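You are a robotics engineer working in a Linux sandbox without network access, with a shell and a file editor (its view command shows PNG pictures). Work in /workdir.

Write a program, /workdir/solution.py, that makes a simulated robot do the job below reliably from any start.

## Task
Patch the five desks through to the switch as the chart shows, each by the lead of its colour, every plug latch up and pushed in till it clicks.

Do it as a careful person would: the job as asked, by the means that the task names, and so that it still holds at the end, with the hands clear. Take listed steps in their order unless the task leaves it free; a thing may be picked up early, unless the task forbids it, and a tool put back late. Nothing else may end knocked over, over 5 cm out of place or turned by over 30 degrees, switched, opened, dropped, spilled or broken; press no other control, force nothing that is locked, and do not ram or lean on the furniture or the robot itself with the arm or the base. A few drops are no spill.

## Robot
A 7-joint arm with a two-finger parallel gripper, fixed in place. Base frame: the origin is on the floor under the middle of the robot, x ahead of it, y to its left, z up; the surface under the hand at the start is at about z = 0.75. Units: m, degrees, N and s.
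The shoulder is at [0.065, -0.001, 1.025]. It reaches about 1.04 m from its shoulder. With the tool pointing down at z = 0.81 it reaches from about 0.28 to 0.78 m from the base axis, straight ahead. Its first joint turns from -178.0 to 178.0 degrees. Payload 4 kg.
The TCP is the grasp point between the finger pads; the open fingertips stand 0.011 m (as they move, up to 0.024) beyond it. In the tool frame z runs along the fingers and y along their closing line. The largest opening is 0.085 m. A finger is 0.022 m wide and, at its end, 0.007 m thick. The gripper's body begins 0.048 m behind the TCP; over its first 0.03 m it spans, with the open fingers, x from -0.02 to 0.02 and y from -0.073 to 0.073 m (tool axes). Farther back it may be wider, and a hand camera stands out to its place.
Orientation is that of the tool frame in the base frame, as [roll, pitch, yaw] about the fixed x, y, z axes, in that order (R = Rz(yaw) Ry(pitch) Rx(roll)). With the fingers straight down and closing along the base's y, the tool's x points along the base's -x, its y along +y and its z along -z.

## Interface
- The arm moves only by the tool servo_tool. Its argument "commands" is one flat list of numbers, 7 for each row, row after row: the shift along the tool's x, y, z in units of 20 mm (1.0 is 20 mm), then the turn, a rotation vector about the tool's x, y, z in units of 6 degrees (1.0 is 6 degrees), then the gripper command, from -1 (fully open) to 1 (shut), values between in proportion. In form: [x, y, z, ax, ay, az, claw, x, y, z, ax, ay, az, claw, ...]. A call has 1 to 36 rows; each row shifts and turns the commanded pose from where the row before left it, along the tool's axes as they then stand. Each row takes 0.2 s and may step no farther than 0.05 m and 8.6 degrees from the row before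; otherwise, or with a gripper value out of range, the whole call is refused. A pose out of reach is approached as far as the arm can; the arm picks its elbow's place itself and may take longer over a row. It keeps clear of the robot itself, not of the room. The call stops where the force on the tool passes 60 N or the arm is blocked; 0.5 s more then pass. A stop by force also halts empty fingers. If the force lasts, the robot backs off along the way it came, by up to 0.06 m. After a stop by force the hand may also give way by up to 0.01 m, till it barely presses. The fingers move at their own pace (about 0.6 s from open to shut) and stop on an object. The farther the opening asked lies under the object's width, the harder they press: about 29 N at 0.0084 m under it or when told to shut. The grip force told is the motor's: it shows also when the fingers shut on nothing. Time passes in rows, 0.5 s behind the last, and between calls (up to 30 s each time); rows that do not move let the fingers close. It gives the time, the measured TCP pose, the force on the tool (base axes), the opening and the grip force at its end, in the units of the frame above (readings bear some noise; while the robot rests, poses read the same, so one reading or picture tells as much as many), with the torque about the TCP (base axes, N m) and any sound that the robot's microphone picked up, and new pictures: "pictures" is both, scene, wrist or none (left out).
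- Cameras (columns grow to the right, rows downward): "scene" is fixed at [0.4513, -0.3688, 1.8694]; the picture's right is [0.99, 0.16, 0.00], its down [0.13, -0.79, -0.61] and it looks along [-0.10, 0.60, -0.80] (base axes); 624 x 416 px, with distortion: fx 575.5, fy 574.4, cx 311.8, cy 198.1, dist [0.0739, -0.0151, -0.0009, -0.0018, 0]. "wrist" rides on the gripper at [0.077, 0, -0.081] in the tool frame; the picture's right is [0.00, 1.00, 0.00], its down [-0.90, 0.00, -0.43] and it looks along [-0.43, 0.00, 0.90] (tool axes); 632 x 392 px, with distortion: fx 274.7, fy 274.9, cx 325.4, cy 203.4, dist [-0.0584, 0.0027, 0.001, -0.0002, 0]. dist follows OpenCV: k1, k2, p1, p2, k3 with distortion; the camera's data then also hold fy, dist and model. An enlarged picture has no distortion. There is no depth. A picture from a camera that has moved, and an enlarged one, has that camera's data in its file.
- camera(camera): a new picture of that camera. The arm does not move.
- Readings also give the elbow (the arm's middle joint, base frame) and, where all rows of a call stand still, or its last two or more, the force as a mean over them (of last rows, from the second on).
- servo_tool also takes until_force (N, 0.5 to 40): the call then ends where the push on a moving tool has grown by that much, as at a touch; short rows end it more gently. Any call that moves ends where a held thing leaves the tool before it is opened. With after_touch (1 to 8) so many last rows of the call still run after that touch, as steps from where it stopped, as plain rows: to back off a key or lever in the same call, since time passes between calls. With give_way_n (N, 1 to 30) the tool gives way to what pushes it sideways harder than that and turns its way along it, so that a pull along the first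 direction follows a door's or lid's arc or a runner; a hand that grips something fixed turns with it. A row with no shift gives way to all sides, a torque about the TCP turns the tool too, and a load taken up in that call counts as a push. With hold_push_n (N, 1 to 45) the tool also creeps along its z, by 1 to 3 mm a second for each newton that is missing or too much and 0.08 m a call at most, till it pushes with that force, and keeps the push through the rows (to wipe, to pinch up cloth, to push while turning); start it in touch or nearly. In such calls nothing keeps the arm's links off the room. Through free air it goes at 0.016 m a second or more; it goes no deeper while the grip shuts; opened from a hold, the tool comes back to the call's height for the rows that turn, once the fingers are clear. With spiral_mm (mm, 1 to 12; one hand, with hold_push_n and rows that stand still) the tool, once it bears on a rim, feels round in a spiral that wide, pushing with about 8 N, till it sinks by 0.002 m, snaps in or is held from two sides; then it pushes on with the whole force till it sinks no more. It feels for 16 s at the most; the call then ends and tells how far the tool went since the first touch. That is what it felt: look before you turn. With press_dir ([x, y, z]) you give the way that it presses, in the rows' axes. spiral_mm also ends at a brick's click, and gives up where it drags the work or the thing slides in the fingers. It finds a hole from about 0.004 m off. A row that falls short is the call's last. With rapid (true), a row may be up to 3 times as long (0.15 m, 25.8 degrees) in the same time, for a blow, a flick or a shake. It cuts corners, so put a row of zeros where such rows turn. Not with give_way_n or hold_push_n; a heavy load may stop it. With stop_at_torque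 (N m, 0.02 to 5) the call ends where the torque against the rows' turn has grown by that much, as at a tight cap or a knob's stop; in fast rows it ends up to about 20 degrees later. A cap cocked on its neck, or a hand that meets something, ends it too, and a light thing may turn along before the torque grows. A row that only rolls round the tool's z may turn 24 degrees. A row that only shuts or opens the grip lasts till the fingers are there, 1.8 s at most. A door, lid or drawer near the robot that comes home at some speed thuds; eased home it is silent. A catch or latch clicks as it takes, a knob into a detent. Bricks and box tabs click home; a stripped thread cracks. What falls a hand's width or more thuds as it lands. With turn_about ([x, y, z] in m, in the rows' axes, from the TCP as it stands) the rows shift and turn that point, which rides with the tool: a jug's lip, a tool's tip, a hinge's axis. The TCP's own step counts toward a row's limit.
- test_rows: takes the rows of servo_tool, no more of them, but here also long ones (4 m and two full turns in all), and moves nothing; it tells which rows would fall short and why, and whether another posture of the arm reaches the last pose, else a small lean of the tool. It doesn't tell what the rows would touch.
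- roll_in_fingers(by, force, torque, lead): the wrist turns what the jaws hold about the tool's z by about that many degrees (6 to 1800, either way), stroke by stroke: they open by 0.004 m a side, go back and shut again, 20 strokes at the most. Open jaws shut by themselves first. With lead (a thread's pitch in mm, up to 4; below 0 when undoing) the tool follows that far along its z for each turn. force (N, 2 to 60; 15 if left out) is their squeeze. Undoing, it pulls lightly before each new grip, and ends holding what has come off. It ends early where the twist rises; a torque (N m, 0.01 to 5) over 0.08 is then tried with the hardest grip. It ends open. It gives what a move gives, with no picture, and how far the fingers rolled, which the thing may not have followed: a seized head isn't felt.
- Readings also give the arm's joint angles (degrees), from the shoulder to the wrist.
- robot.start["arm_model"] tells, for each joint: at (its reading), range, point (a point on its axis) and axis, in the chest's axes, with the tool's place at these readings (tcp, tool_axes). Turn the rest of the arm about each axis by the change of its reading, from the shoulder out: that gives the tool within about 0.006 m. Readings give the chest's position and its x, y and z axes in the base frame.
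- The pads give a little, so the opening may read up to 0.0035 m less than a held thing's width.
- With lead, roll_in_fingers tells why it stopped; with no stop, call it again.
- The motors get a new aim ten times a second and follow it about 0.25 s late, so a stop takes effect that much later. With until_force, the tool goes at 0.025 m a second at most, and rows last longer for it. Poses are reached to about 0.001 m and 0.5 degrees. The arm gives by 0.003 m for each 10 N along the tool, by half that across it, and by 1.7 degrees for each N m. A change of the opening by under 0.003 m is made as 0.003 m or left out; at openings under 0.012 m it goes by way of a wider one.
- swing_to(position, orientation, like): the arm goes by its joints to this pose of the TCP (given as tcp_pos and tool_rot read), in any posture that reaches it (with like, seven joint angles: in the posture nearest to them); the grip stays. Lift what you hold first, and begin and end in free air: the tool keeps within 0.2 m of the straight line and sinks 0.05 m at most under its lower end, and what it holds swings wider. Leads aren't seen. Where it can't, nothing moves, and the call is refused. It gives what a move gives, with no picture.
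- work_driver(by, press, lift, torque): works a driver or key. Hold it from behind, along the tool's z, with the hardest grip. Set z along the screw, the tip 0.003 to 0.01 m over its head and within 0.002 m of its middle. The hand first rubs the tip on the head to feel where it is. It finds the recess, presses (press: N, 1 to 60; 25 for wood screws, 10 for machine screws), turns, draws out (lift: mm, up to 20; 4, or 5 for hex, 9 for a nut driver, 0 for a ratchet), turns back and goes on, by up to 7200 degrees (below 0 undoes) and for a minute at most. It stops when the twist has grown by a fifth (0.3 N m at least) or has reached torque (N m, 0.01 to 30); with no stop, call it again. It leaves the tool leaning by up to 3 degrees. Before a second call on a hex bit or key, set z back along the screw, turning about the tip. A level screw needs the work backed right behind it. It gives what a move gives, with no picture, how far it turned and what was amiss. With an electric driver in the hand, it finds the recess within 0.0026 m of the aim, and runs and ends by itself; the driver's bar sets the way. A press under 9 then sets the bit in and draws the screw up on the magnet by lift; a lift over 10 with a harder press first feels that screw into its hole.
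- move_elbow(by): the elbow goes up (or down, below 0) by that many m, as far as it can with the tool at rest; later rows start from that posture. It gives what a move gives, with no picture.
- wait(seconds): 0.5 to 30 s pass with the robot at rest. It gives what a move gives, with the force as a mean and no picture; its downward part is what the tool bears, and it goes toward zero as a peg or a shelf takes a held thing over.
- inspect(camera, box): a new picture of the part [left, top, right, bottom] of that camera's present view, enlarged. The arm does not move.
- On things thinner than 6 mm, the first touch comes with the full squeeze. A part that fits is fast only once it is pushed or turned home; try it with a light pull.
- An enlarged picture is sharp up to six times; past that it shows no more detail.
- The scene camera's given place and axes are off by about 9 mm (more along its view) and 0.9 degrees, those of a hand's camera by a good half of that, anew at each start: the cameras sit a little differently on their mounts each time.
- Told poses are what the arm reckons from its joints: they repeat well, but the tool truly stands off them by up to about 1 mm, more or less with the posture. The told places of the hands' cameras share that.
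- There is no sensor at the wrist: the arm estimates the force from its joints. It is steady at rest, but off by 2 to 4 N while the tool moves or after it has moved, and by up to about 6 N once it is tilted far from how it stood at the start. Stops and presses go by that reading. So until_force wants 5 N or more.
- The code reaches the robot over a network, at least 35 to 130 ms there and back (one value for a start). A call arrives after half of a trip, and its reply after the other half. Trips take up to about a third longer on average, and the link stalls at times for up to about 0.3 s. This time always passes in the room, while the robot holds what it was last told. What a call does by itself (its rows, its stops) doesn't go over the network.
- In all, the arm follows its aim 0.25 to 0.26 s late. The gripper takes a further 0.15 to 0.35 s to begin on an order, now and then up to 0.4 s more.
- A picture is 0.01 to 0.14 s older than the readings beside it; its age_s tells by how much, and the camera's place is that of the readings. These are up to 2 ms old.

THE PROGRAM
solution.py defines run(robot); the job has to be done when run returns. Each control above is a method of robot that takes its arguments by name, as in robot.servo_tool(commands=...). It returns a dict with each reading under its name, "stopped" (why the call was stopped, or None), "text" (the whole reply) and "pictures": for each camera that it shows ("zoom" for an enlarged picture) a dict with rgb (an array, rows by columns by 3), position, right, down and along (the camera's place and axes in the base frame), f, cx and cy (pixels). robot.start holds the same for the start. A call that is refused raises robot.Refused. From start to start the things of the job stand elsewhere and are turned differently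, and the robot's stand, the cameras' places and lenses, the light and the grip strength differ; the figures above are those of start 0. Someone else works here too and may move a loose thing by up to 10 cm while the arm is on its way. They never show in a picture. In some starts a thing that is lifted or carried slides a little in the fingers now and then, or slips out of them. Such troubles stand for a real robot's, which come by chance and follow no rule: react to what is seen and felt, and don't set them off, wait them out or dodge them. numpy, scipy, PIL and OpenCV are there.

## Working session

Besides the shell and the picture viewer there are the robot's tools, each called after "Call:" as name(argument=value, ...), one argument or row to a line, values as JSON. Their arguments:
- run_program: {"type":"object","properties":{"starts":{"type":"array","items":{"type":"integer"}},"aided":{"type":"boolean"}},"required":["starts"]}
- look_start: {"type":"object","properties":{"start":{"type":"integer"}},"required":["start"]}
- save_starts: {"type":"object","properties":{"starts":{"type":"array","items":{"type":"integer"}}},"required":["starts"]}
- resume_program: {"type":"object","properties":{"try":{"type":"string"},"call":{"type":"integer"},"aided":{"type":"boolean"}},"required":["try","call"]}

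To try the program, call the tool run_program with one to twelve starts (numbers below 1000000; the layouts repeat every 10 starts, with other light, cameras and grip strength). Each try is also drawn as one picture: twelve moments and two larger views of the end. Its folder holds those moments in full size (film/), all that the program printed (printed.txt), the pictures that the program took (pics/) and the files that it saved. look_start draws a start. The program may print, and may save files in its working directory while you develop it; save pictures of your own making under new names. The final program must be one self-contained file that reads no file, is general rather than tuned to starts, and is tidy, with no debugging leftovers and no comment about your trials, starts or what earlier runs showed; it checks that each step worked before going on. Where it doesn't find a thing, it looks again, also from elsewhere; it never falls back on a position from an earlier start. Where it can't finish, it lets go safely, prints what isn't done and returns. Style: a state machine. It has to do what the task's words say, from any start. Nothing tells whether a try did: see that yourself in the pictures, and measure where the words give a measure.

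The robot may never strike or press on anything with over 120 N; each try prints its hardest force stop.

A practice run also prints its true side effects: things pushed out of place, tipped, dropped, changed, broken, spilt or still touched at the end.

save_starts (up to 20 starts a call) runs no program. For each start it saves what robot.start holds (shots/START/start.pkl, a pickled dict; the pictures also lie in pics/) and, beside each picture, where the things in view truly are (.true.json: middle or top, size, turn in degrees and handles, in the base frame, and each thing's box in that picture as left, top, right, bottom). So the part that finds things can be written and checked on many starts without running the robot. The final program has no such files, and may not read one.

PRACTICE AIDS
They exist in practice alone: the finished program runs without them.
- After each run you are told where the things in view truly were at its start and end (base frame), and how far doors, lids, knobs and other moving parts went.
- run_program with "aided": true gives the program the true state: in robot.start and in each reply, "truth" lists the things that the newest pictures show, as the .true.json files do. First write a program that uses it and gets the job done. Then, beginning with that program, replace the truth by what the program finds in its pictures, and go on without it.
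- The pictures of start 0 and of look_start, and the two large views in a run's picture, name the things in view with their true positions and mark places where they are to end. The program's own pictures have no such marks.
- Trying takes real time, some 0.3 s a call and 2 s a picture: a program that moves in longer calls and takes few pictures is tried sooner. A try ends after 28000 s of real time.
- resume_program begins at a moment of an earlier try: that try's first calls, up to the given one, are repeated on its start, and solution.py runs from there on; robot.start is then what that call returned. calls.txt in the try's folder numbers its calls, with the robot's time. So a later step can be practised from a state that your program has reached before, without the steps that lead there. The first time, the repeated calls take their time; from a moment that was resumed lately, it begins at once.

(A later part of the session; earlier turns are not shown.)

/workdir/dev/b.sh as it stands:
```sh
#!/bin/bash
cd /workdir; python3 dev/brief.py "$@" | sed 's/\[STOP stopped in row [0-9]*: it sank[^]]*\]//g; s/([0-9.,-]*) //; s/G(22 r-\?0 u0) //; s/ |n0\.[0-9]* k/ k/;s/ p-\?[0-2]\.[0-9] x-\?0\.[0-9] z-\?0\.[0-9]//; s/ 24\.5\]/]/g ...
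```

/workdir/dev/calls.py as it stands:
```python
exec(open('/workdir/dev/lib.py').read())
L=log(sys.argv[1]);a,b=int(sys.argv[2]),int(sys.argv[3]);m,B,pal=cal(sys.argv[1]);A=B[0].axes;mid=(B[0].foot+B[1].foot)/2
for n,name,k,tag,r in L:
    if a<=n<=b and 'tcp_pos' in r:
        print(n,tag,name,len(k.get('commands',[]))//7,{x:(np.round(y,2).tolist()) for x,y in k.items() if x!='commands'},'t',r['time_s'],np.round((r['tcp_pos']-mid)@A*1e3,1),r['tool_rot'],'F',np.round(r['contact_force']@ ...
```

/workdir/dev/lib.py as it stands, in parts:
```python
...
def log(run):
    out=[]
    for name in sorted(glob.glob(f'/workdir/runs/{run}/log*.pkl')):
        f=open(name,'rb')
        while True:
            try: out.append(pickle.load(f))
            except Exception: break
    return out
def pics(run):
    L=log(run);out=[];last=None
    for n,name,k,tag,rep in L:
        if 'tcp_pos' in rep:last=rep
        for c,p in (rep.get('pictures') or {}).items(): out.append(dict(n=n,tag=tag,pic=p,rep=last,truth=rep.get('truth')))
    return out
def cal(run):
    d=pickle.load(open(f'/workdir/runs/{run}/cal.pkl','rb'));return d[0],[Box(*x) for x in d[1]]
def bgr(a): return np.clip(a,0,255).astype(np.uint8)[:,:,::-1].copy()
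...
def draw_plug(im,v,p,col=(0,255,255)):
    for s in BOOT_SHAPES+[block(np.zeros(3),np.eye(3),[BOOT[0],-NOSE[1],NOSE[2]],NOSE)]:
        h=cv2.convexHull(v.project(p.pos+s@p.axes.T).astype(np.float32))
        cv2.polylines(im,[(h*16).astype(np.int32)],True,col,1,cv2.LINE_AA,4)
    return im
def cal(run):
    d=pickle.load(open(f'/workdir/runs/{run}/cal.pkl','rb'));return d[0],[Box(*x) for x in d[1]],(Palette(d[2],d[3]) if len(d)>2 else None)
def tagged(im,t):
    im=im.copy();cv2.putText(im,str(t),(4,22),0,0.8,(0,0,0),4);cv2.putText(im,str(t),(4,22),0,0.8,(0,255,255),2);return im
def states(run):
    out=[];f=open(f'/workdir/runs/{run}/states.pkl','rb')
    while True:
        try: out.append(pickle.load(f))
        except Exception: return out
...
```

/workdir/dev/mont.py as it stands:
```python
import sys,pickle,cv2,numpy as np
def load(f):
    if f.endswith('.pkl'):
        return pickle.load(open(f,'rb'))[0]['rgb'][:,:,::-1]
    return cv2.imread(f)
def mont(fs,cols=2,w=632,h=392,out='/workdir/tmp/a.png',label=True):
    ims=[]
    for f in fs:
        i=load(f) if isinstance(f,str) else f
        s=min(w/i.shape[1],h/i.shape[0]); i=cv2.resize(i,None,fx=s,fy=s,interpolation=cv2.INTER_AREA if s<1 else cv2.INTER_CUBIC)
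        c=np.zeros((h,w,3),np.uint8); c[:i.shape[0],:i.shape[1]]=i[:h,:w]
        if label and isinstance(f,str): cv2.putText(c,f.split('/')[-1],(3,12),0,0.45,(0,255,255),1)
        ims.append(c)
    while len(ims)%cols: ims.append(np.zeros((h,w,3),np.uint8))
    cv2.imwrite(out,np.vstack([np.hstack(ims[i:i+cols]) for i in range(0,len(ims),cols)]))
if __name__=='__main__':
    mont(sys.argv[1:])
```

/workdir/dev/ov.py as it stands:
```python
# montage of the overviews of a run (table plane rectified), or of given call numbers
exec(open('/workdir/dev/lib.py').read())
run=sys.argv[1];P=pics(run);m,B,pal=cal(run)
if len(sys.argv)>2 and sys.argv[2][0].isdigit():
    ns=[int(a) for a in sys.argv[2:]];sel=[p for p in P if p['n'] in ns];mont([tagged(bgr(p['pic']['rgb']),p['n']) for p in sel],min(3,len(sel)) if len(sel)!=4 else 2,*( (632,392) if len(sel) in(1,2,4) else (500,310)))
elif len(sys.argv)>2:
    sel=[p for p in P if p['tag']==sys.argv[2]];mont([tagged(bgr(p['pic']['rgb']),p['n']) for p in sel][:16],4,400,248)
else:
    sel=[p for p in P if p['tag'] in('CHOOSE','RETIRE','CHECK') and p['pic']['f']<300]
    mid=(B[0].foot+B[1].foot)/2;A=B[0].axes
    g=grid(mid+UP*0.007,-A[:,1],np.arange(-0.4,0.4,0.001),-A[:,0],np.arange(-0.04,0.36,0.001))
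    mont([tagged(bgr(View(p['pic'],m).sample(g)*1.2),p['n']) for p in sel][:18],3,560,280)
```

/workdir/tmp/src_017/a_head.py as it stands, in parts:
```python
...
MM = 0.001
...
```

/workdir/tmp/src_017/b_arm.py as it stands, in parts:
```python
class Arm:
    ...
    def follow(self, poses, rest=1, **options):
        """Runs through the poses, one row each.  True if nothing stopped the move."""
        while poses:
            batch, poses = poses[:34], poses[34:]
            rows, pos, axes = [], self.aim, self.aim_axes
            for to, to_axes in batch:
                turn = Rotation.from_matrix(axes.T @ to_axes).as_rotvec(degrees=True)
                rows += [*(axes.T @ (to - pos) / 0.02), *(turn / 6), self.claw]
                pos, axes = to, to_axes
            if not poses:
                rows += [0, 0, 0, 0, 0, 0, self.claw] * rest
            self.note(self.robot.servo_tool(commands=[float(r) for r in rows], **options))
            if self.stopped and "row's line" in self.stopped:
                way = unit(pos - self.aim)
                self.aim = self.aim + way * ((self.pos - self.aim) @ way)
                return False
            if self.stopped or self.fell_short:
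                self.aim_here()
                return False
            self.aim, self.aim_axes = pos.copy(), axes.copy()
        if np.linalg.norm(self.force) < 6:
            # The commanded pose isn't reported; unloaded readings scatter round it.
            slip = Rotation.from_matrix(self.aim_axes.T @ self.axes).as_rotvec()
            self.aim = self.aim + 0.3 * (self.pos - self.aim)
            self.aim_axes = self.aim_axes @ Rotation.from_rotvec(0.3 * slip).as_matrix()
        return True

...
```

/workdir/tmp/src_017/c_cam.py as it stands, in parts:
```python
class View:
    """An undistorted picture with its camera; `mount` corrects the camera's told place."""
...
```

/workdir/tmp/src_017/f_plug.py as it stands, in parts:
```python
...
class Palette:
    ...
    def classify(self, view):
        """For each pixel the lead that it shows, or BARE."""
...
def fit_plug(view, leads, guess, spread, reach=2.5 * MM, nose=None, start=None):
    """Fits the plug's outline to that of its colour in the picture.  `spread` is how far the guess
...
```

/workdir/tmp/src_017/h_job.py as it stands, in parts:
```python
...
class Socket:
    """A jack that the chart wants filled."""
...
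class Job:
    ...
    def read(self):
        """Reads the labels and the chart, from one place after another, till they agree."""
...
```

```bash
cd /workdir && python3 dev/calls.py 017_start82 306 352 | cut -c1-210 | sed 's/servo_tool //; s/ q \[.*\]//'; cat dev/lib.py
```

```text
306 INSPECT 9 {} t 574.8 [-137.3  -65.3  113. ] [179.8, 0.0, -85.1] F [-0.6  1.   0.4] T [0.19, -0.28, 0.02] gap 0.022 0.0  
308 GRIP 3 {} t 576.3 [-182.7 -119.3   99.9] [180.0, 0.1, -82.9] F [ 1.1 -0.4  0.4] T [-0.17, 0.08, -0.02] gap 0.022 0.0  
309 GRIP 3 {} t 577.4 [-183.3 -118.7   64.5] [180.0, 0.0, -82.9] F [-1.   0.6  1.1] T [0.12, -0.18, 0.1] gap 0.022 0.1  
310 GRIP 14 {'until_force': 7} t 580.6 [-182.8 -119.1   24.1] [179.9, 0.0, -82.9] F [-0.   0.7  1.8] T [-0.06, -0.11, 0.09] gap 0.0216 0.1  stopped in 
311 GRIP 5 {'until_force': 10} t 582.3 [-168.1  -99.8   24.6] [180.0, 0.0, -82.9] F [0.1 0.4 1.5] T [-0.03, -0.14, -0.02] gap 0.022 0.1  
312 GRIP 1 {} t 583.5 [-168.2  -99.8   24.8] [179.9, 0.1, -82.8] F [0.1 0.6 1.7] T [-0.02, -0.15, -0.05] gap 0.014 36.8  
313 GRIP 5 {} t 585.0 [-195.9 -134.9   30.1] [179.9, 0.1, -82.9] F [-0.   1.4  0.8] T [0.06, -0.16, -0.03] gap 0.014 36.9  
314 LIFT 6 {'until_force': 12} t 588.8 [-195.7 -135.    99.5] [180.0, 0.1, -82.9] F [-0.   1.4 -0.8] T [-0.07, -0.18, -0.28] gap 0.014 36.8  
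315 CARRY 23 {'until_force': 12} t 606.0 [-50.8 238.8  97.7] [-179.6, 0.0, -135.6] F [-1.4 -9.5 -1.5] T [0.02, -0.2, -0.13] gap 0.014 36.8  
316 CARRY 6 {} t 607.8 [-50.  241.5  49.1] [-179.9, 0.2, -135.3] F [-1.1 -5.2  1. ] T [0.09, -0.27, -0.06] gap 0.014 36.9  
318 SET_DOWN 2 {} t 609.1 [-50.7 239.5  87.9] [-179.7, 0.0, -135.5] F [-1.  -7.6 -2.4] T [0.13, -0.21, -0.21] gap 0.014 36.7  
319 SET_DOWN 8 {'until_force': 12} t 611.5 [-80.6 235.7  85.8] [-178.9, -0.6, -112.0] F [ 0.  -6.2  0. ] T [-0.06, -0.04, 0.0] gap 0.014 36.8  stopped i
320 SET_DOWN 2 {'until_force': 15} t 612.4 [-80.8 235.7  86.2] [-178.9, -0.6, -112.0] F [ 0.1 -6.7 -0.3] T [-0.03, 0.0, 0.0] gap 0.014 36.4  
321 SET_DOWN 23 {'until_force': 6.0} t 616.3 [-78.3 236.4  31.9] [-178.7, -0.2, -112.0] F [-0.8 -3.1  2.1] T [0.02, -0.2, -0.07] gap 0.014 36.6  stopped
322 LET_GO 1 {} t 617.5 [-79.4 237.2  31.2] [-178.7, -0.2, -112.0] F [-1.3 -1.1  2.2] T [0.03, -0.24, -0.12] gap 0.0227 0.0  
323 CHOOSE 4 {} t 618.9 [-80.1 238.9 130. ] [-178.7, -0.1, -112.0] F [ 0.1  0.1 -0.3] T [-0.14, -0.11, -0.09] gap 0.0223 0.0  
324 CHOOSE 11 {} t 621.6 [-115.7  -17.4  352.1] [-179.6, -6.1, -123.5] F [0.1 1.3 1.2] T [-0.04, -0.28, -0.17] gap 0.0223 0.1  
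328 INSPECT 12 {} t 625.1 [-62.6 283.6 113.2] [-179.9, -0.5, -61.8] F [-0.8  0.8 -0.2] T [0.0, -0.36, -0.12] gap 0.0223 0.0  
330 CHOOSE 1 {} t 626.0 [-62.1 283.4 129.5] [-179.9, -0.5, -61.9] F [-0.1  0.2  0.4] T [-0.01, -0.1, -0.03] gap 0.0223 0.0  
331 CHOOSE 12 {} t 629.0 [-148.8   -7.6  351.1] [-180.0, -6.0, -131.4] F [ 0.  -0.7  0.1] T [0.32, 0.04, 0.07] gap 0.0223 0.0  
335 TOW 12 {} t 632.9 [-102.7   94.    99.3] [179.9, -0.1, -62.2] F [ 0.1 -0.4  1.1] T [0.17, -0.1, -0.09] gap 0.0223 0.0  
336 TOW 1 {} t 634.0 [-102.5   94.   100.5] [-180.0, -0.1, -62.3] F [0.1 0.3 0.6] T [0.16, -0.15, -0.13] gap 0.0173 0.0  
337 TOW 1 {} t 634.8 [-105.2   95.9  100.3] [179.9, -0.1, -63.7] F [-0.6 -0.1  0.3] T [0.24, -0.13, -0.17] gap 0.0173 0.1  
338 TOW 3 {} t 636.0 [-106.6   96.6   64.6] [179.9, -0.1, -63.6] F [-0.9  0.6  0.7] T [0.12, -0.37, -0.07] gap 0.0173 0.0  
339 TOW 14 {'until_force': 7} t 639.1 [-106.4   95.7   25.8] [179.9, -0.2, -63.7] F [-0.6 -0.3  1.1] T [0.26, -0.11, -0.09] gap 0.0173 0.1  stopped in r
340 TOW 1 {} t 639.9 [-107.1   96.6   26.1] [179.9, -0.1, -63.7] F [-1.1 -0.9  0.5] T [0.4, -0.18, -0.1] gap 0.0173 0.0  
341 TOW 1 {} t 641.0 [-107.1   96.6   26.1] [179.9, -0.1, -63.7] F [-0.9 -1.1  0.5] T [0.38, -0.15, -0.09] gap 0.0032 36.8  
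342 TOW 4 {'until_force': 9} t 642.6 [-107.7   97.3   43.1] [179.9, -0.1, -64.7] F [ 0.4 -0.5  0. ] T [0.11, 0.06, -0.15] gap 0.0032 37.0  
343 TOW 21 {'until_force': 9} t 650.8 [-222.   -41.    43.1] [-179.8, -0.1, -82.1] F [0.9 0.6 0.2] T [-0.09, -0.15, -0.09] gap 0.0032 37.2  
344 TOW 6 {'until_force': 6.0} t 652.7 [-222.   -41.5   24. ] [-179.8, -0.2, -82.1] F [ 0.4 -0.7  0.8] T [0.13, -0.16, 0.0] gap 0.0032 36.7  stopped in
345 TOW 1 {} t 654.0 [-222.   -41.3   24.1] [-179.9, -0.2, -82.1] F [0.1 0.2 1. ] T [0.12, -0.22, -0.03] gap 0.0173 0.1  
346 CHOOSE 4 {} t 655.4 [-219.9  -38.1  129.4] [-179.8, -0.1, -81.7] F [ 6.5  5.8 -4.6] T [-0.02, -0.1, 0.07] gap 0.0176 1.1  
347 CHOOSE 10 {} t 657.9 [-155.2  -32.6  197.4] [-177.4, -0.4, -105.1] F [  9.4  -0.9 -15.4] T [0.25, -0.02, 0.11] gap 0.018 2.4  stopped in row 5: the 
348 CHOOSE swing_to 0 {'position': [0.39, 0.26, 1.12], 'orientation': [-180.0, 0.0, -141.53], 'like': [58.47, 25.0, 30.0, 85.0, 160.0, -75.0, 0.0]} t 659.4 [-149.7  -30.5  203.4] [-179.5, -0.4, -111.9] F [ 12.4
349 CHOOSE 6 {} t 660.3 [-140.6  -30.1  206.4] [-180.0, -1.1, -116.2] F [  9.4  -5.8 -22.3] T [0.21, 0.21, 0.23] gap 0.0169 4.8  stopped in row 3: the f
import glob,pickle,sys,time,json
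sys.path.insert(0,'/workdir/dev')
from mont import mont
for f in sorted(glob.glob('/workdir/src/*.py')): exec(compile(open(f).read(),f,'exec'))
def log(run):
    out=[]
    for name in sorted(glob.glob(f'/workdir/runs/{run}/log*.pkl')):
        f=open(name,'rb')
        while True:
            try: out.append(pickle.load(f))
            except Exception: break
    return out
def pics(run):
    L=log(run);out=[];last=None
    for n,name,k,tag,rep in L:
        if 'tcp_pos' in rep:last=rep
        for c,p in (rep.get('pictures') or {}).items(): out.append(dict(n=n,tag=tag,pic=p,rep=last,truth=rep.get('truth')))
    return out
def cal(run):
    d=pickle.load(open(f'/workdir/runs/{run}/cal.pkl','rb'));return d[0],[Box(*x) for x in d[1]]
def bgr(a): return np.clip(a,0,255).astype(np.uint8)[:,:,::-1].copy()
COL=[(0,200,230),(200,80,20),(30,30,200),(60,160,40),(0,120,255)]
def draw_plan(pl,plugs=()):
    im=np.full(pl.leads.shape+(3,),200,np.uint8);im[pl.leads==HIDDEN]=60
    for k in range(5):im[pl.leads==k]=COL[k]
    for p in plugs:
        q=pl.cells([p.at(x,y) for x,y in((-BOOT[0],-BOOT[1]),(BOOT[0],-BOOT[1]),(NOSE[0],0),(BOOT[0],BOOT[1]),(-BOOT[0],BOOT[1]))])
        cv2.polylines(im,[q.round().astype(np.int32)],True,(0,0,0))
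    im=np.ascontiguousarray(im.transpose(1,0,2)[::-1,::-1])
    return im
def draw_plug(im,v,p,col=(0,255,255)):
    for s in BOOT_SHAPES+[block(np.zeros(3),np.eye(3),[BOOT[0],-NOSE[1],NOSE[2]],NOSE)]:
        h=cv2.convexHull(v.project(p.pos+s@p.axes.T).astype(np.float32))
        cv2.polylines(im,[(h*16).astype(np.int32)],True,col,1,cv2.LINE_AA,4)
    return im
def cal(run):
    d=pickle.load(open(f'/workdir/runs/{run}/cal.pkl','rb'));return d[0],[Box(*x) for x in d[1]],(Palette(d[2],d[3]) if len(d)>2 else None)
def tagged(im,t):
    im=im.copy();cv2.putText(im,str(t),(4,22),0,0.8,(0,0,0),4);cv2.putText(im,str(t),(4,22),0,0.8,(0,255,255),2);return im
def states(run):
    out=[];f=open(f'/workdir/runs/{run}/states.pkl','rb')
    while True:
        try: out.append(pickle.load(f))
        except Exception: return out
def rot(rep): return Rotation.from_euler('xyz',rep['tool_rot'],degrees=True).as_matrix()
np.set_printoptions(precision=2,suppress=True,linewidth=200)
def load_ov(name):
    d=pickle.load(open(f'/workdir/tmp/ov/{name}.pkl','rb'));B=[Box(*b) for b in d['B']];pal=Palette(*d['pal'])
    socks=[Socket(l,B[b],k,'',f) for l,b,k,f,_ in d['socks']];vs=[View(p,d['m']) for p in d['pics']]
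    bench=Bench(B);bench.survey_table(vs[-1])
    side=round(((vs[-1].pos-bench.middle)@bench.axes)[1]/0.15)*0.15
    pl=Plan(vs,pal,bench,[s.seat() for s in socks if s.filled],bench.spot(-0.15,side),bench.axes,(0.24,0.55),MM)
    T={k:[t for t in d['truth'] or [] if t['name']==colour_name(pal.hues[k])+' plug' and t['centre'][2]<0.777] for k in range(5)}
    return pl,socks,T,vs
def top(vs,B,half=0.45):
    mid=(B[0].foot+B[1].foot)/2;A=B[0].axes
    g=grid(mid+UP*0.007,-A[:,1],np.arange(-half,half,0.001),-A[:,0],np.arange(-0.04,0.36,0.001));im=np.zeros(g.shape,np.float32)
    for v in vs[::-1]:
        ok=v.shows(g);im[ok]=v.sample(g)[ok]
    return bgr(im*1.2),lambda p:np.stack([half*1e3-(np.asarray(p)-mid)@A[:,1]*1e3,40-(np.asarray(p)-mid)@A[:,0]*1e3],-1)
def mark(im,px,p,col=(255,0,255)):
    cv2.polylines(im,[px([p.at(x,y) for x,y in((-BOOT[0],-BOOT[1]),(BOOT[0],-BOOT[1]),(NOSE[0],0),(BOOT[0],BOOT[1]),(-BOOT[0],BOOT[1]))]).round().astype(np.int32)],True,col)
    if p.cable is not None and len(p.cable): cv2.polylines(im,[px(p.cable).round().astype(np.int32)],False,(255,255,255))
```

View /workdir/tmp/a.png

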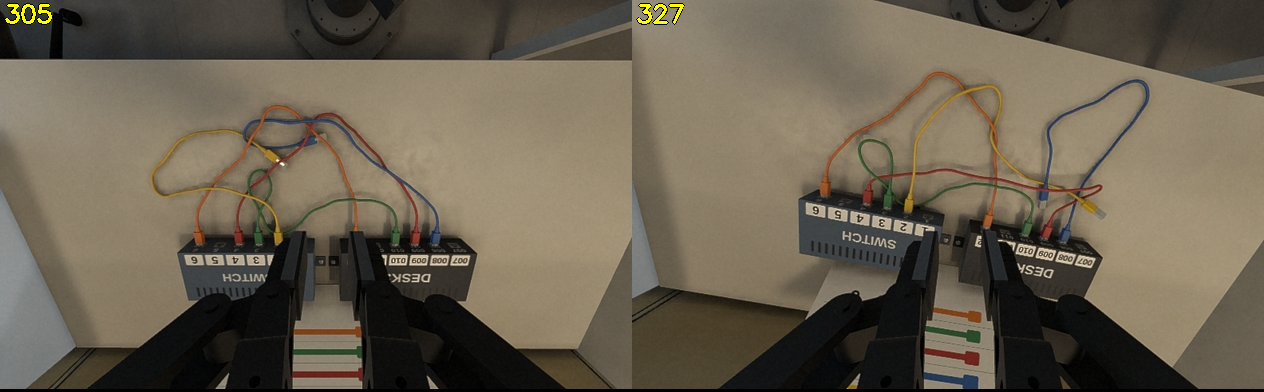

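```bash
cd /workdir && python3 dev/ov.py 017_start82 307 317 329 334 352 354
```

```text
(no output)
```

View /workdir/tmp/a.png

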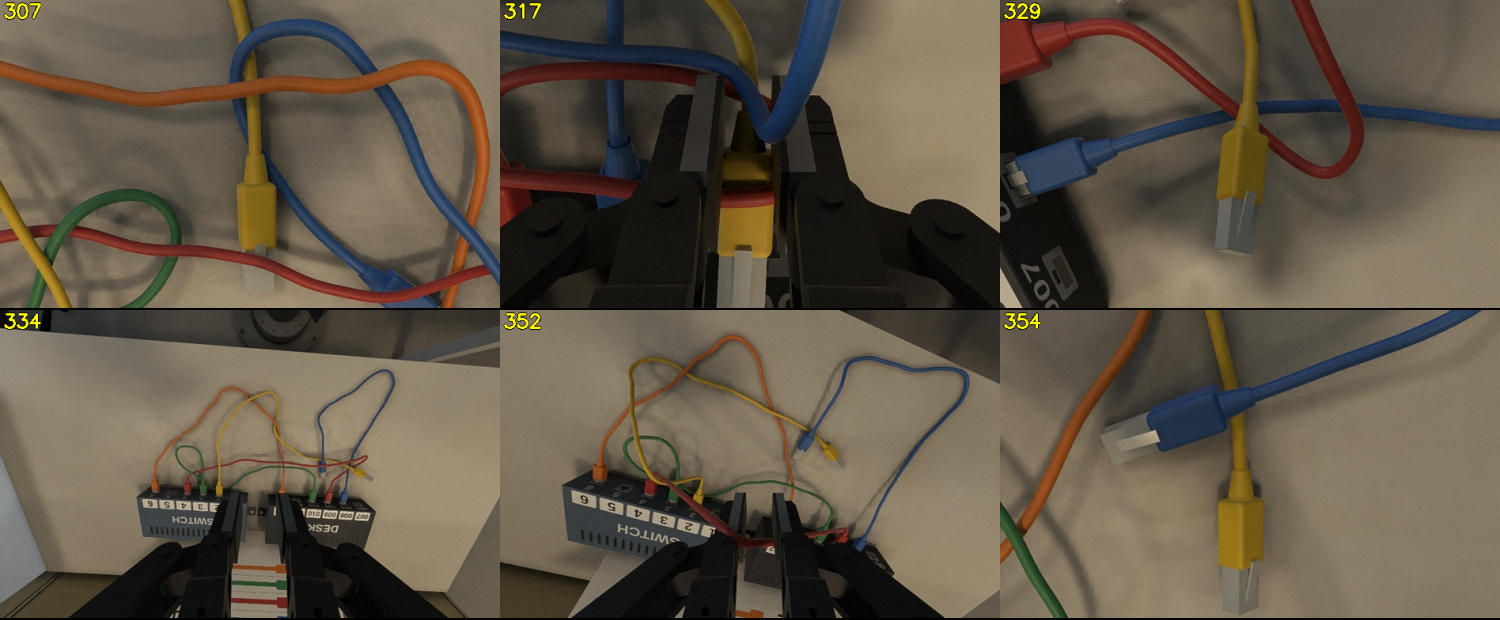

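```bash
cd /workdir && python3 dev/ov.py 017_start78; python3 dev/calls.py 017_start78 297 312 | cut -c1-170 | sed 's/servo_tool //; s/ T \[.*\] gap/ gap/'
```

```text
297 INSPECT 10 {} t 556.7 [-39.8  97.8 113.7] [180.0, 0.0, -175.0] F [-0.7 -2.1  0.7] gap 0.0221 0.0 q [45.2, 54.9, -38.4, 63.5, -147.6,
299 GRIP 2 {} t 557.9 [-82.9 135.  100.4] [180.0, 0.1, -178.4] F [ 1.6 -0.1  2.3] gap 0.0221 0.1 q [49.1, 51.8, -35.9, 72.3, -149.4, -65.
300 GRIP 3 {} t 559.1 [-83.8 135.1  64.4] [-179.9, -0.1, -178.3] F [1.3 0.  2.3] gap 0.0221 0.0 q [49.3, 54.4, -34.9, 74.1, -148.0, -61.2,
301 GRIP 14 {'until_force': 7} t 562.4 [-83.6 136.1  24.1] [-179.9, -0.1, -178.3] F [ 2.6 -1.5  2.1] gap 0.0221 0.0 q [49.9, 57.7, -33.5,
302 GRIP 3 {'until_force': 10} t 563.6 [-75.5 127.8  24. ] [-179.9, -0.1, -178.3] F [-1.2  1.5  1.9] gap 0.0218 0.0 q [49.0, 58.2, -33.
303 GRIP 1 {} t 564.8 [-73.8 128.   25.4] [-180.0, 0.0, -178.7] F [ 4.1  2.7 -0.1] gap 0.0139 34.3 q [49.0, 58.1, -33.6, 74.0, -146.2, -
304 GRIP 5 {} t 566.4 [-107.6  158.8   31.1] [-180.0, 0.0, -178.7] F [ 1.9 -1.5  0. ] gap 0.0139 33.8 q [52.2, 55.7, -33.7, 78.7, -146.4, 
305 LIFT 6 {'until_force': 12} t 570.1 [-107.6  158.8  100.2] [-179.9, -0.1, -178.8] F [ 1.8  0.1 -2.3] gap 0.0139 34.2 q [51.1, 50.5, -
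306 CARRY 19 {'until_force': 12} t 574.7 [-91.3  74.3  94.9] [179.4, -0.4, -165.8] F [ 4.3  3.8 -3.8] gap 0.0139 33.5 q [39.4, 50.4, -40.6
307 PUT_BACK 5 {'until_force': 12} t 578.0 [-86.4 127.6  87. ] [179.6, -0.2, -166.1] F [ 1.6 -0.8  2.4] gap 0.0139 34.0 q [46.3, 53.1, -3
308 PUT_BACK 2 {'until_force': 15} t 579.0 [-86.4 127.6  87. ] [179.6, -0.2, -166.1] F [ 1.8 -0.8  2.2] gap 0.0139 33.6 q [46.3, 53.1, -3
309 PUT_BACK 23 {'until_force': 6.0} t 583.2 [-85.9 128.4  27.5] [179.6, -0.2, -166.1] F [1.1 1.1 1.9] gap 0.0139 33.8 q [47.1, 57.8, -3
310 LET_GO 1 {} t 584.6 [-85.9 128.3  27.5] [179.6, -0.3, -166.1] F [1.3 1.3 1. ] gap 0.0221 0.1 q [47.1, 57.8, -37.3, 77.0, -143.0, -57
311 CHOOSE 4 {} t 586.0 [-85.8 128.1 129.9] [179.5, -0.2, -166.1] F [ 3.2 -0.6 -0.3] gap 0.0221 0.0 q [45.8, 50.4, -41.4, 71.8, -147.4, 
312 CHOOSE 9 {} t 588.4 [-160.2   -4.   350.1] [179.9, -6.2, -132.1] F [1.4 1.3 1.2] gap 0.0221 0.1 q [26.3, 35.6, -57.6, 61.8, -153.3, -
```

View /workdir/tmp/a.png

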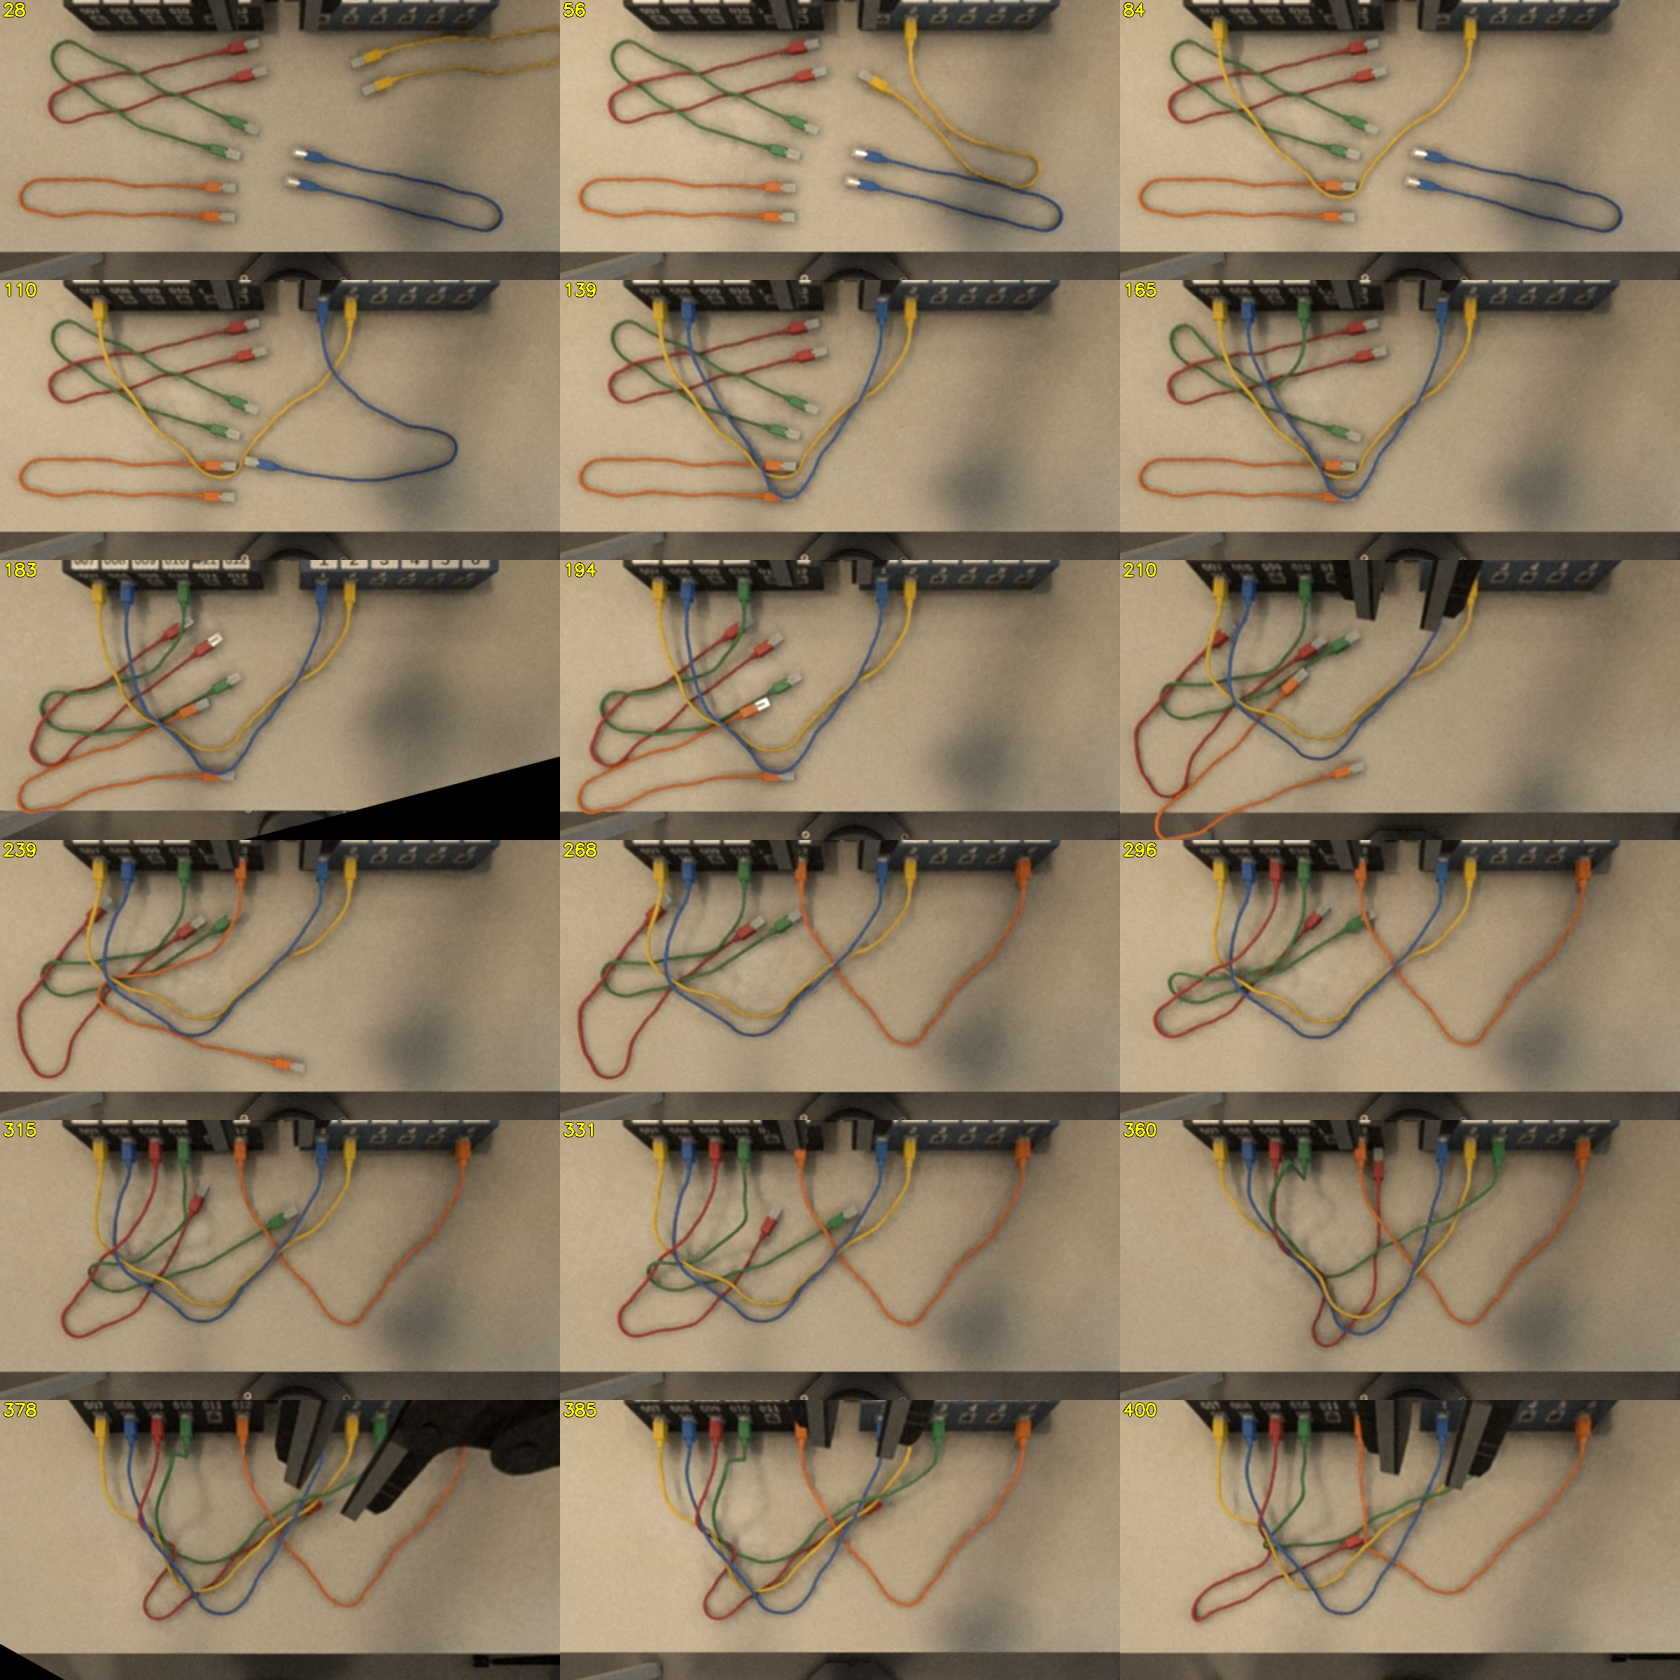

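```bash
cd /workdir && cat > dev/t11.py <<'E'
exec(open('/workdir/dev/lib.py').read())
import re,collections
c=collections.Counter()
for run in sys.argv[1:]:
    for n,name,k,tag,r in log(run):
        if r.get('stopped'): c[(tag if 'as much' not in r['stopped'] else '', re.sub(r'[\d.]+','#',r['stopped']))]+=1
for k,v in c.most_common(): print(v,k)
E
python3 dev/t11.py 017_start78 017_start82 017_start75; python3 dev/calls.py 017_start78 366 378 | cut -c1-150 | sed 's/servo_tool //; s/ T \[.*\] gap/ gap/'; grep -n "^306\b\|^ *306" runs/017_start78/calls.txt | cut -c1-300
```

```text
125 ('', "stopped in row #: the force on the tool changed by as much as was asked; the commanded pose now lies on the row's line, as far along as the tool got")
9 ('ENTER', 'stopped in row #: it sank and bears again, or is held from two sides; the commanded pose is now the measured one')
7 ('CHOOSE', 'stopped in row #: the force on the tool passed its limit at # N (the readings are from after the stop); the commanded pose is now the measured one')
7 ('CHOOSE', 'stopped in row #: the arm was blocked; the commanded pose is now the measured one')
4 ('CHOOSE', 'the arm was blocked; the commanded pose is now the measured one')
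3 ('CHOOSE', 'the force on the tool passed its limit at # N (the readings are from after the stop); the commanded pose is now the measured one')
1 ('INSPECT', 'stopped in row #: the arm was blocked; the commanded pose is now the measured one')
1 ('CHOOSE', 'stopped in row #: the held thing left the tool; the commanded pose is now the measured one')
366 TOW 3 {} t 665.8 [-184.2   36.1   64.1] [-179.8, -0.1, -139.6] F [ 1.6 -1.5  1.1] gap 0.0167 0.0 q [30.4, 46.3, -
367 TOW 14 {'until_force': 7} t 668.9 [-183.7   36.4   24.4] [-179.9, -0.1, -139.6] F [0.8 0.1 4.5] gap 0.0167 0.0 q [
368 TOW 1 {} t 669.7 [-183.4   36.1   24.4] [-179.9, -0.1, -139.6] F [1.3 0.1 3.7] gap 0.0167 0.0 q [32.5, 49.9, -43.2
369 TOW 1 {} t 670.8 [-183.4   36.2   25.2] [-179.9, -0.1, -139.6] F [ 2.1 -2.3  1.4] gap 0.0041 33.7 q [32.5, 49.8, 
370 TOW 4 {'until_force': 9} t 672.5 [-183.6   35.4   42.7] [-179.9, -0.1, -139.7] F [ 0.9 -0.9 -2.1] gap 0.0041 33.5
371 TOW 21 {'until_force': 9} t 679.3 [-195.2  175.5   42.2] [180.0, 0.2, 178.5] F [ 2.7 -3.5  0.4] gap 0.0041 34.0 
372 TOW 6 {'until_force': 6.0} t 681.1 [-194.5  175.1   28.7] [179.8, 0.6, 178.5] F [ 2.8 -2.6  4. ] gap 0.0041 33.4
373 TOW 1 {} t 682.2 [-194.8  175.5   28.5] [179.9, 0.3, 178.5] F [ 3.5 -2.7  2. ] gap 0.0167 0.0 q [56.2, 49.1, -32
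374 CHOOSE 4 {} t 683.6 [-192.8  171.7  127.8] [180.0, 0.7, 178.3] F [ 8.4 -7.2 -3.9] gap 0.0163 0.0 q [52.9, 40.7, -
375 CHOOSE 10 {} t 686.2 [-255.2    8.8  350.1] [-180.0, -5.9, -164.6] F [ 1.8 -0.5  1.2] gap 0.0167 0.0 q [16.3, 19.
306:306 574.7 s servo_tool
```

```bash
cd /workdir && python3 dev/calls.py 017_start79 324 340 | cut -c1-150 | sed 's/servo_tool //; s/ T \[.*\] gap/ gap/; s/ q \[.*//'; python3 dev/ov.py 017_start79; python3 - <<'E'
import cv2
a=cv2.imread('/workdir/tmp/a.png');print(a.shape)
b=cv2.vconcat([a[0:280],a[840:1400]]);cv2.imwrite('/workdir/tmp/a.png',b)
E
```

```text
324 INSPECT 10 {} t 643.6 [-165.8 -161.4  113. ] [179.9, 0.1, -139.8] F [ 0.1  1.4 -0.3] gap 0.0169 0.0
326 GRIP 1 {} t 645.2 [-165.7 -161.4  113.3] [179.9, 0.1, -139.8] F [ 0.1  1.3 -0.2] gap 0.0221 0.1
327 GRIP 2 {} t 646.4 [-203.  -186.7  100. ] [-179.9, -0.2, -140.3] F [-0.5  1.4 -0.3] gap 0.0221 0.0
328 GRIP 3 {} t 647.6 [-202.6 -186.9   64.1] [-179.9, -0.2, -140.3] F [-0.8  0.1  1.8] gap 0.0221 0.0
329 GRIP 14 {'until_force': 7} t 650.8 [-203.3 -187.1   23.4] [-179.9, -0.2, -140.3] F [-2.4 -0.4  0.8] gap 0.0221 0
330 GRIP 2 {'until_force': 10} t 651.8 [-203.1 -187.    24.6] [-179.9, -0.2, -140.3] F [-2.1 -0.2 -1.2] gap 0.0221 0
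331 GRIP 1 {} t 653.0 [-203.1 -187.    24.6] [-179.9, -0.2, -140.3] F [-2.1 -0.3 -1.1] gap 0.012 25.7
332 LIFT 6 {'until_force': 12} t 657.0 [-203.1 -186.8   99.6] [-179.9, -0.2, -140.3] F [-0.7  0.7 -1.6] gap 0.012 25
333 TURN_OVER 12 {'until_force': 12} t 661.8 [-159.5 -270.9   88.8] [179.8, -0.2, 160.2] F [-2.3  1.1  0.1] gap 0.01
334 TURN_OVER 13 {'until_force': 15} t 665.0 [-165.2 -286.2   79.8] [119.9, 0.2, 160.2] F [-1.1  0.1 -1.2] gap 0.012
335 TURN_OVER 21 {'until_force': 6.0} t 669.1 [-165.4 -285.7   22.5] [120.0, 0.1, 160.3] F [-1.2  0.3 -0.2] gap 0.01
336 TURN_OVER 1 {} t 670.3 [-164.6 -283.1   26.9] [119.8, 0.1, 160.4] F [-0.2  2.6  5.5] gap 0.0268 0.1
337 TURN_OVER 6 {} t 672.1 [-173.8 -310.1   37.1] [120.0, 0.1, 160.2] F [-1.6  0.3 -3.2] gap 0.0281 0.1
338 TURN_OVER 3 {} t 673.2 [-174.2 -310.6   99.2] [120.1, 0.1, 160.3] F [-0.1 -1.6 -2.1] gap 0.0281 0.2
339 TURN_OVER 13 {} t 676.4 [-173.6 -309.9  100.5] [-179.9, 0.1, 160.4] F [-1.4  0.3 -0.7] gap 0.0281 0.1
340 CHOOSE 2 {} t 677.5 [-174.  -310.7  130.8] [-179.9, 0.1, 160.3] F [-0.9 -0.5 -1.9] gap 0.0281 0.1
(1680, 1680, 3)
```

View /workdir/tmp/a.png

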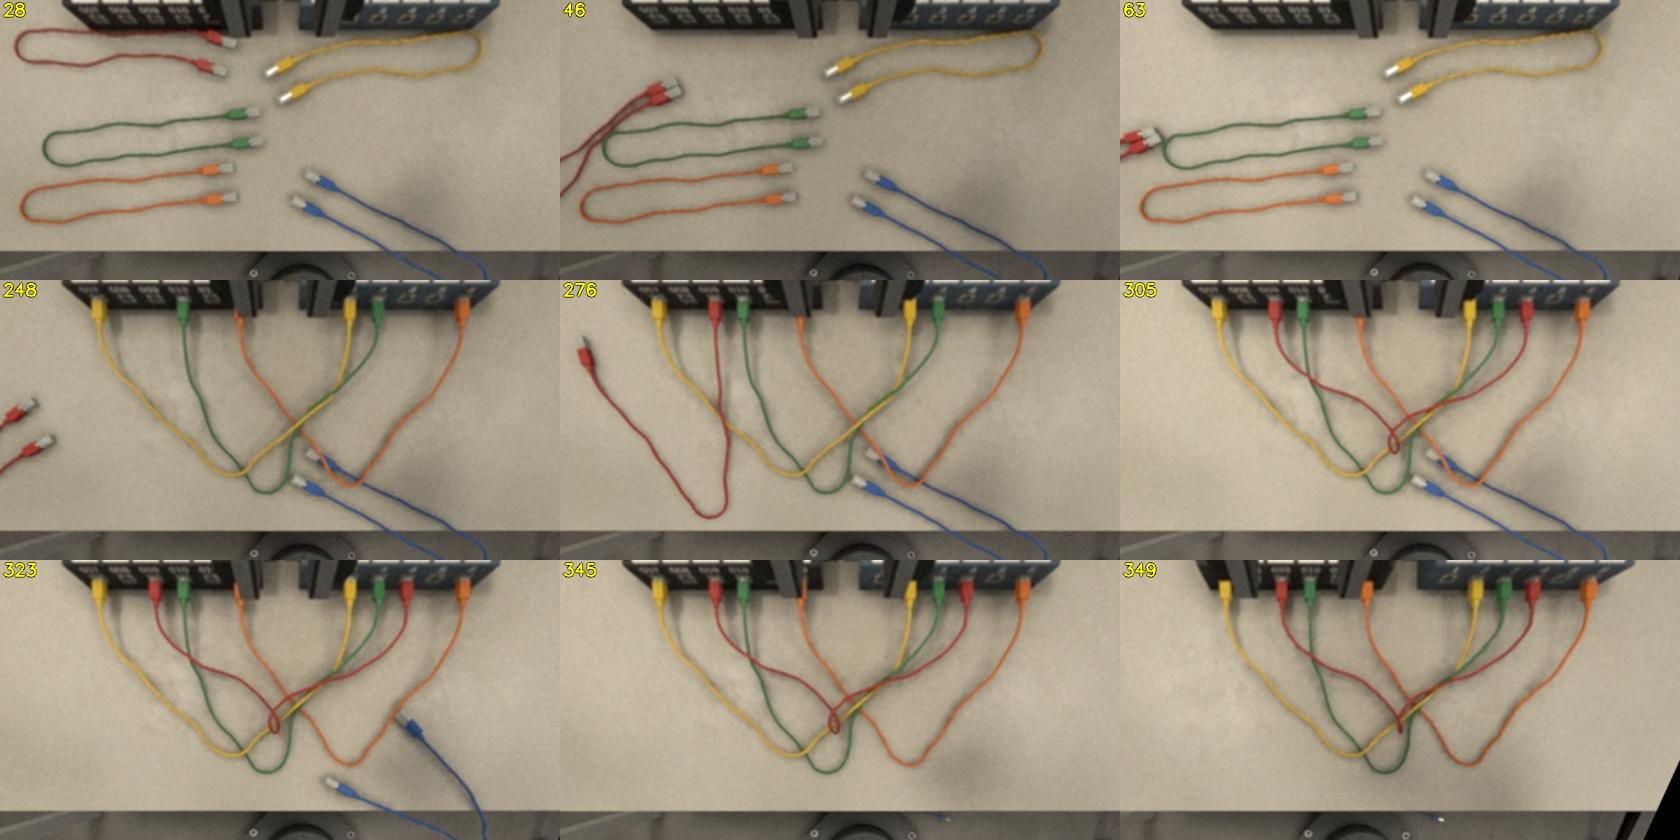

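```bash
cd /workdir && grep -H "seat " runs/01[357]_*/notes.txt | awk '{f=$1; n=$2; for(i=1;i<=NF;i++) if($i ~ /^s[0-9.]+\)/){s=$i; r=""; for(j=i+1;j<=NF;j++) r=r" "$j}; print f,n,s,r}' | sed 's/runs.//; s/.notes.txt://; s/\[ */ /g; s/\]/ /g' | awk '($4>1.5 || $4<-1.5)' | head -30; W=250 dev/b.sh 017_start75 | sed -n 8,16p
```

```text
015_start1008  409  s0.03)   -2.8 1.7 -0.   0.0000
015_start1008  411  s0.03)   -5.1 0.3 0.   0.0000
015_start1008  413  s0.02)   -4.6 1.9 0.   0.0000
015_start41  161  s0.80)   -5.3 0.1 -0.   0.0017
015_start45  375  s0.75)   6.3 -0.1 0.   0.0029
015_start45  416  s0.75)   6.4 0.1 0.   0.0029
015_start47  506  s0.80)   -2.3 -0.4 -0.   0.0015
017_start75  124  s0.74)   6.3 0.1 0.   0.0027
017_start76  392  s0.80)   -1.7 0.3 0.   0.0021
017_start77  360  s0.18)   11.2 0. 0.   0.0001
017_start77  362  s0.21)   11.2 0.4 0.   0.0000
017_start81  304  s0.66)   6.7 0.3 0.   0.0030
017_start82  386  s0.52)   5.4 -0.3 0.   0.0025
173 INS ora>012 -90 s0.84 k2.2 G(22 r0 u48) h0 g6.8 >CHOOSE
187 INS ora>012 -90 s0.90 k2.1 None >TOW tow [-217.4 80.2] PULL [-174.3 275.6 42.5] -11 h0 g4.0
205 INS ora>012 -75 s0.93 k2.2 cov G(22 r-0 u30) h0 |a0.35 p0.7 x1.7 z6.7 k-0.3 ERR[4.5, 0.2, -5.4] y-0.3 t89 m-6 >ENTER m0  sp9 P17! S-0.4k2.1
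238 INS ora>6 -55 s0.77 k1.9 cov G(22 r0 u48) h0 LOW >PUT_BA >CHOOSE [STOP stopped in row 3: the force on the tool passed its limit at 81 N (the readings are fr] [STOP the force on the tool passed its limit at 71 N (the readings are from after the st
259 INS ora>6 -50 s0.96 k2.0 h5 >PUT_BA >CHOOSE
279 INS red>009 -40 s0.90 k1.7 None >TOW tow [-226.3 354.7] PULL [-222.8 494.7 42.5] -29 h5 g0.0
294 INS red>4 -55 s0.87 k2.1 None >TOW tow [-244.1 332.8] PULL [-222. 491.2 42.5] -38 h0 g4.0
311 INS yel>2 115 s0.79 k-1.9 cov G(22 r-0 u42) h0 lk1.0 |a0.56 k1.0 m7 P17! S-0.2k1.9
340 INS yel>007 100 s0.90 k2.1 h-0 LOW |a0.60 k1.1 m5 P17 P24! S-0.5k0.0(s0.57)
```

```bash
cd /workdir && cat > dev/t12.py <<'E'
exec(open('/workdir/dev/lib.py').read())
ims=[]
for a in sys.argv[1:]:
    run,n=a.split(':');P=pics(run);p=[p for p in P if p['n']==int(n)][0];ims.append(tagged(bgr(p['pic']['rgb']),a))
    print(a,np.round(p['rep']['tcp_pos'],3),p['rep']['tool_rot'],p['pic'].get('age_s'))
mont(ims,min(3,len(ims)),500,310)
E
python3 dev/t12.py 017_start75:124 017_start81:304 017_start82:386; sed -n '/^\[9[0-9]\]/,/^\[1[3-4][0-9]\]/p' runs/017_start75/notes.txt | cut -c1-170 | head -24
```

```text
017_start75:124 [0.7  0.03 0.87] [179.9, 0.0, -179.8] 0.096
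017_start81:304 [0.57 0.47 0.88] [-179.9, 3.9, -135.0] 0.111
017_start82:386 [0.58 0.41 0.86] [179.9, -0.1, -135.1] 0.115
```

View /workdir/tmp/a.png

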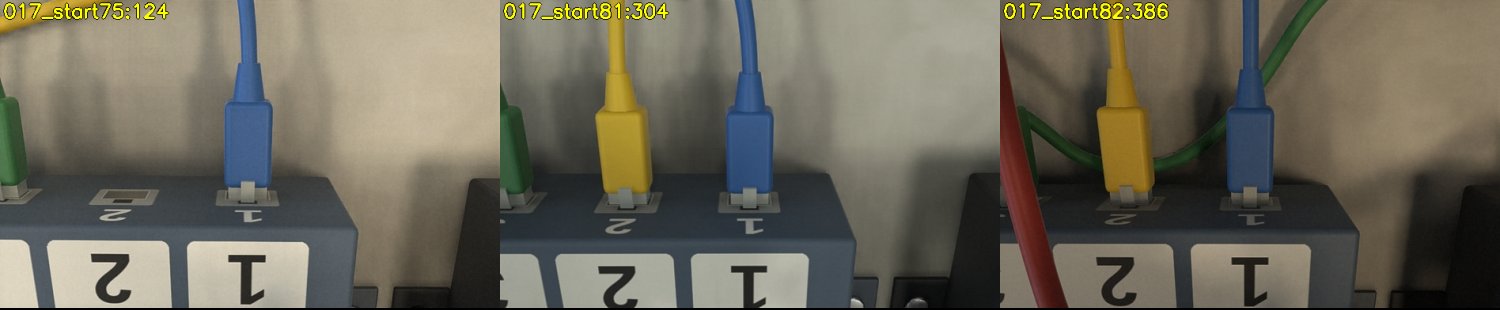

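```bash
cd /workdir && cat > dev/t13.py <<'E'
exec(open('/workdir/dev/lib.py').read())
ims=[]
for a in sys.argv[1:]:
    run,n=a.split(':');P=pics(run);p=[p for p in P if p['n']==int(n)][0];m,B,pal=cal(run);v=View(p['pic'],m)
    st=[s for s in states(run) if s[0]<int(n)][-1];l,b,k,_,_=[s for s in st[3] if s[4]][0]
    seat=Socket(l,B[b],k,'').seat();leads=pal.classify(v)
    pl=fit_plug(v,leads,seat,np.array([6*MM,1.5*MM,0.3*MM,0.02,0.03,0.05]),reach=5*MM)
    print(a,(pl.pos-seat.pos)@seat.axes/MM,pl.score)
    im=bgr(v.rgb);im[leads==l]=im[leads==l]//2+np.uint8([100,0,100]);draw_plug(im,v,seat,(0,255,0));draw_plug(im,v,pl);ims.append(tagged(im,a))
mont(ims,min(3,len(ims)),500,310)
E
python3 dev/t13.py 017_start75:124 017_start81:304 017_start82:386
```

```text
017_start75:124 [6.34 0.11 0.04] 0.7406749654904142
017_start81:304 [6.72 0.31 0.04] 0.6611747037609118
017_start82:386 [ 5.38 -0.26  0.04] 0.5175009935191132
```

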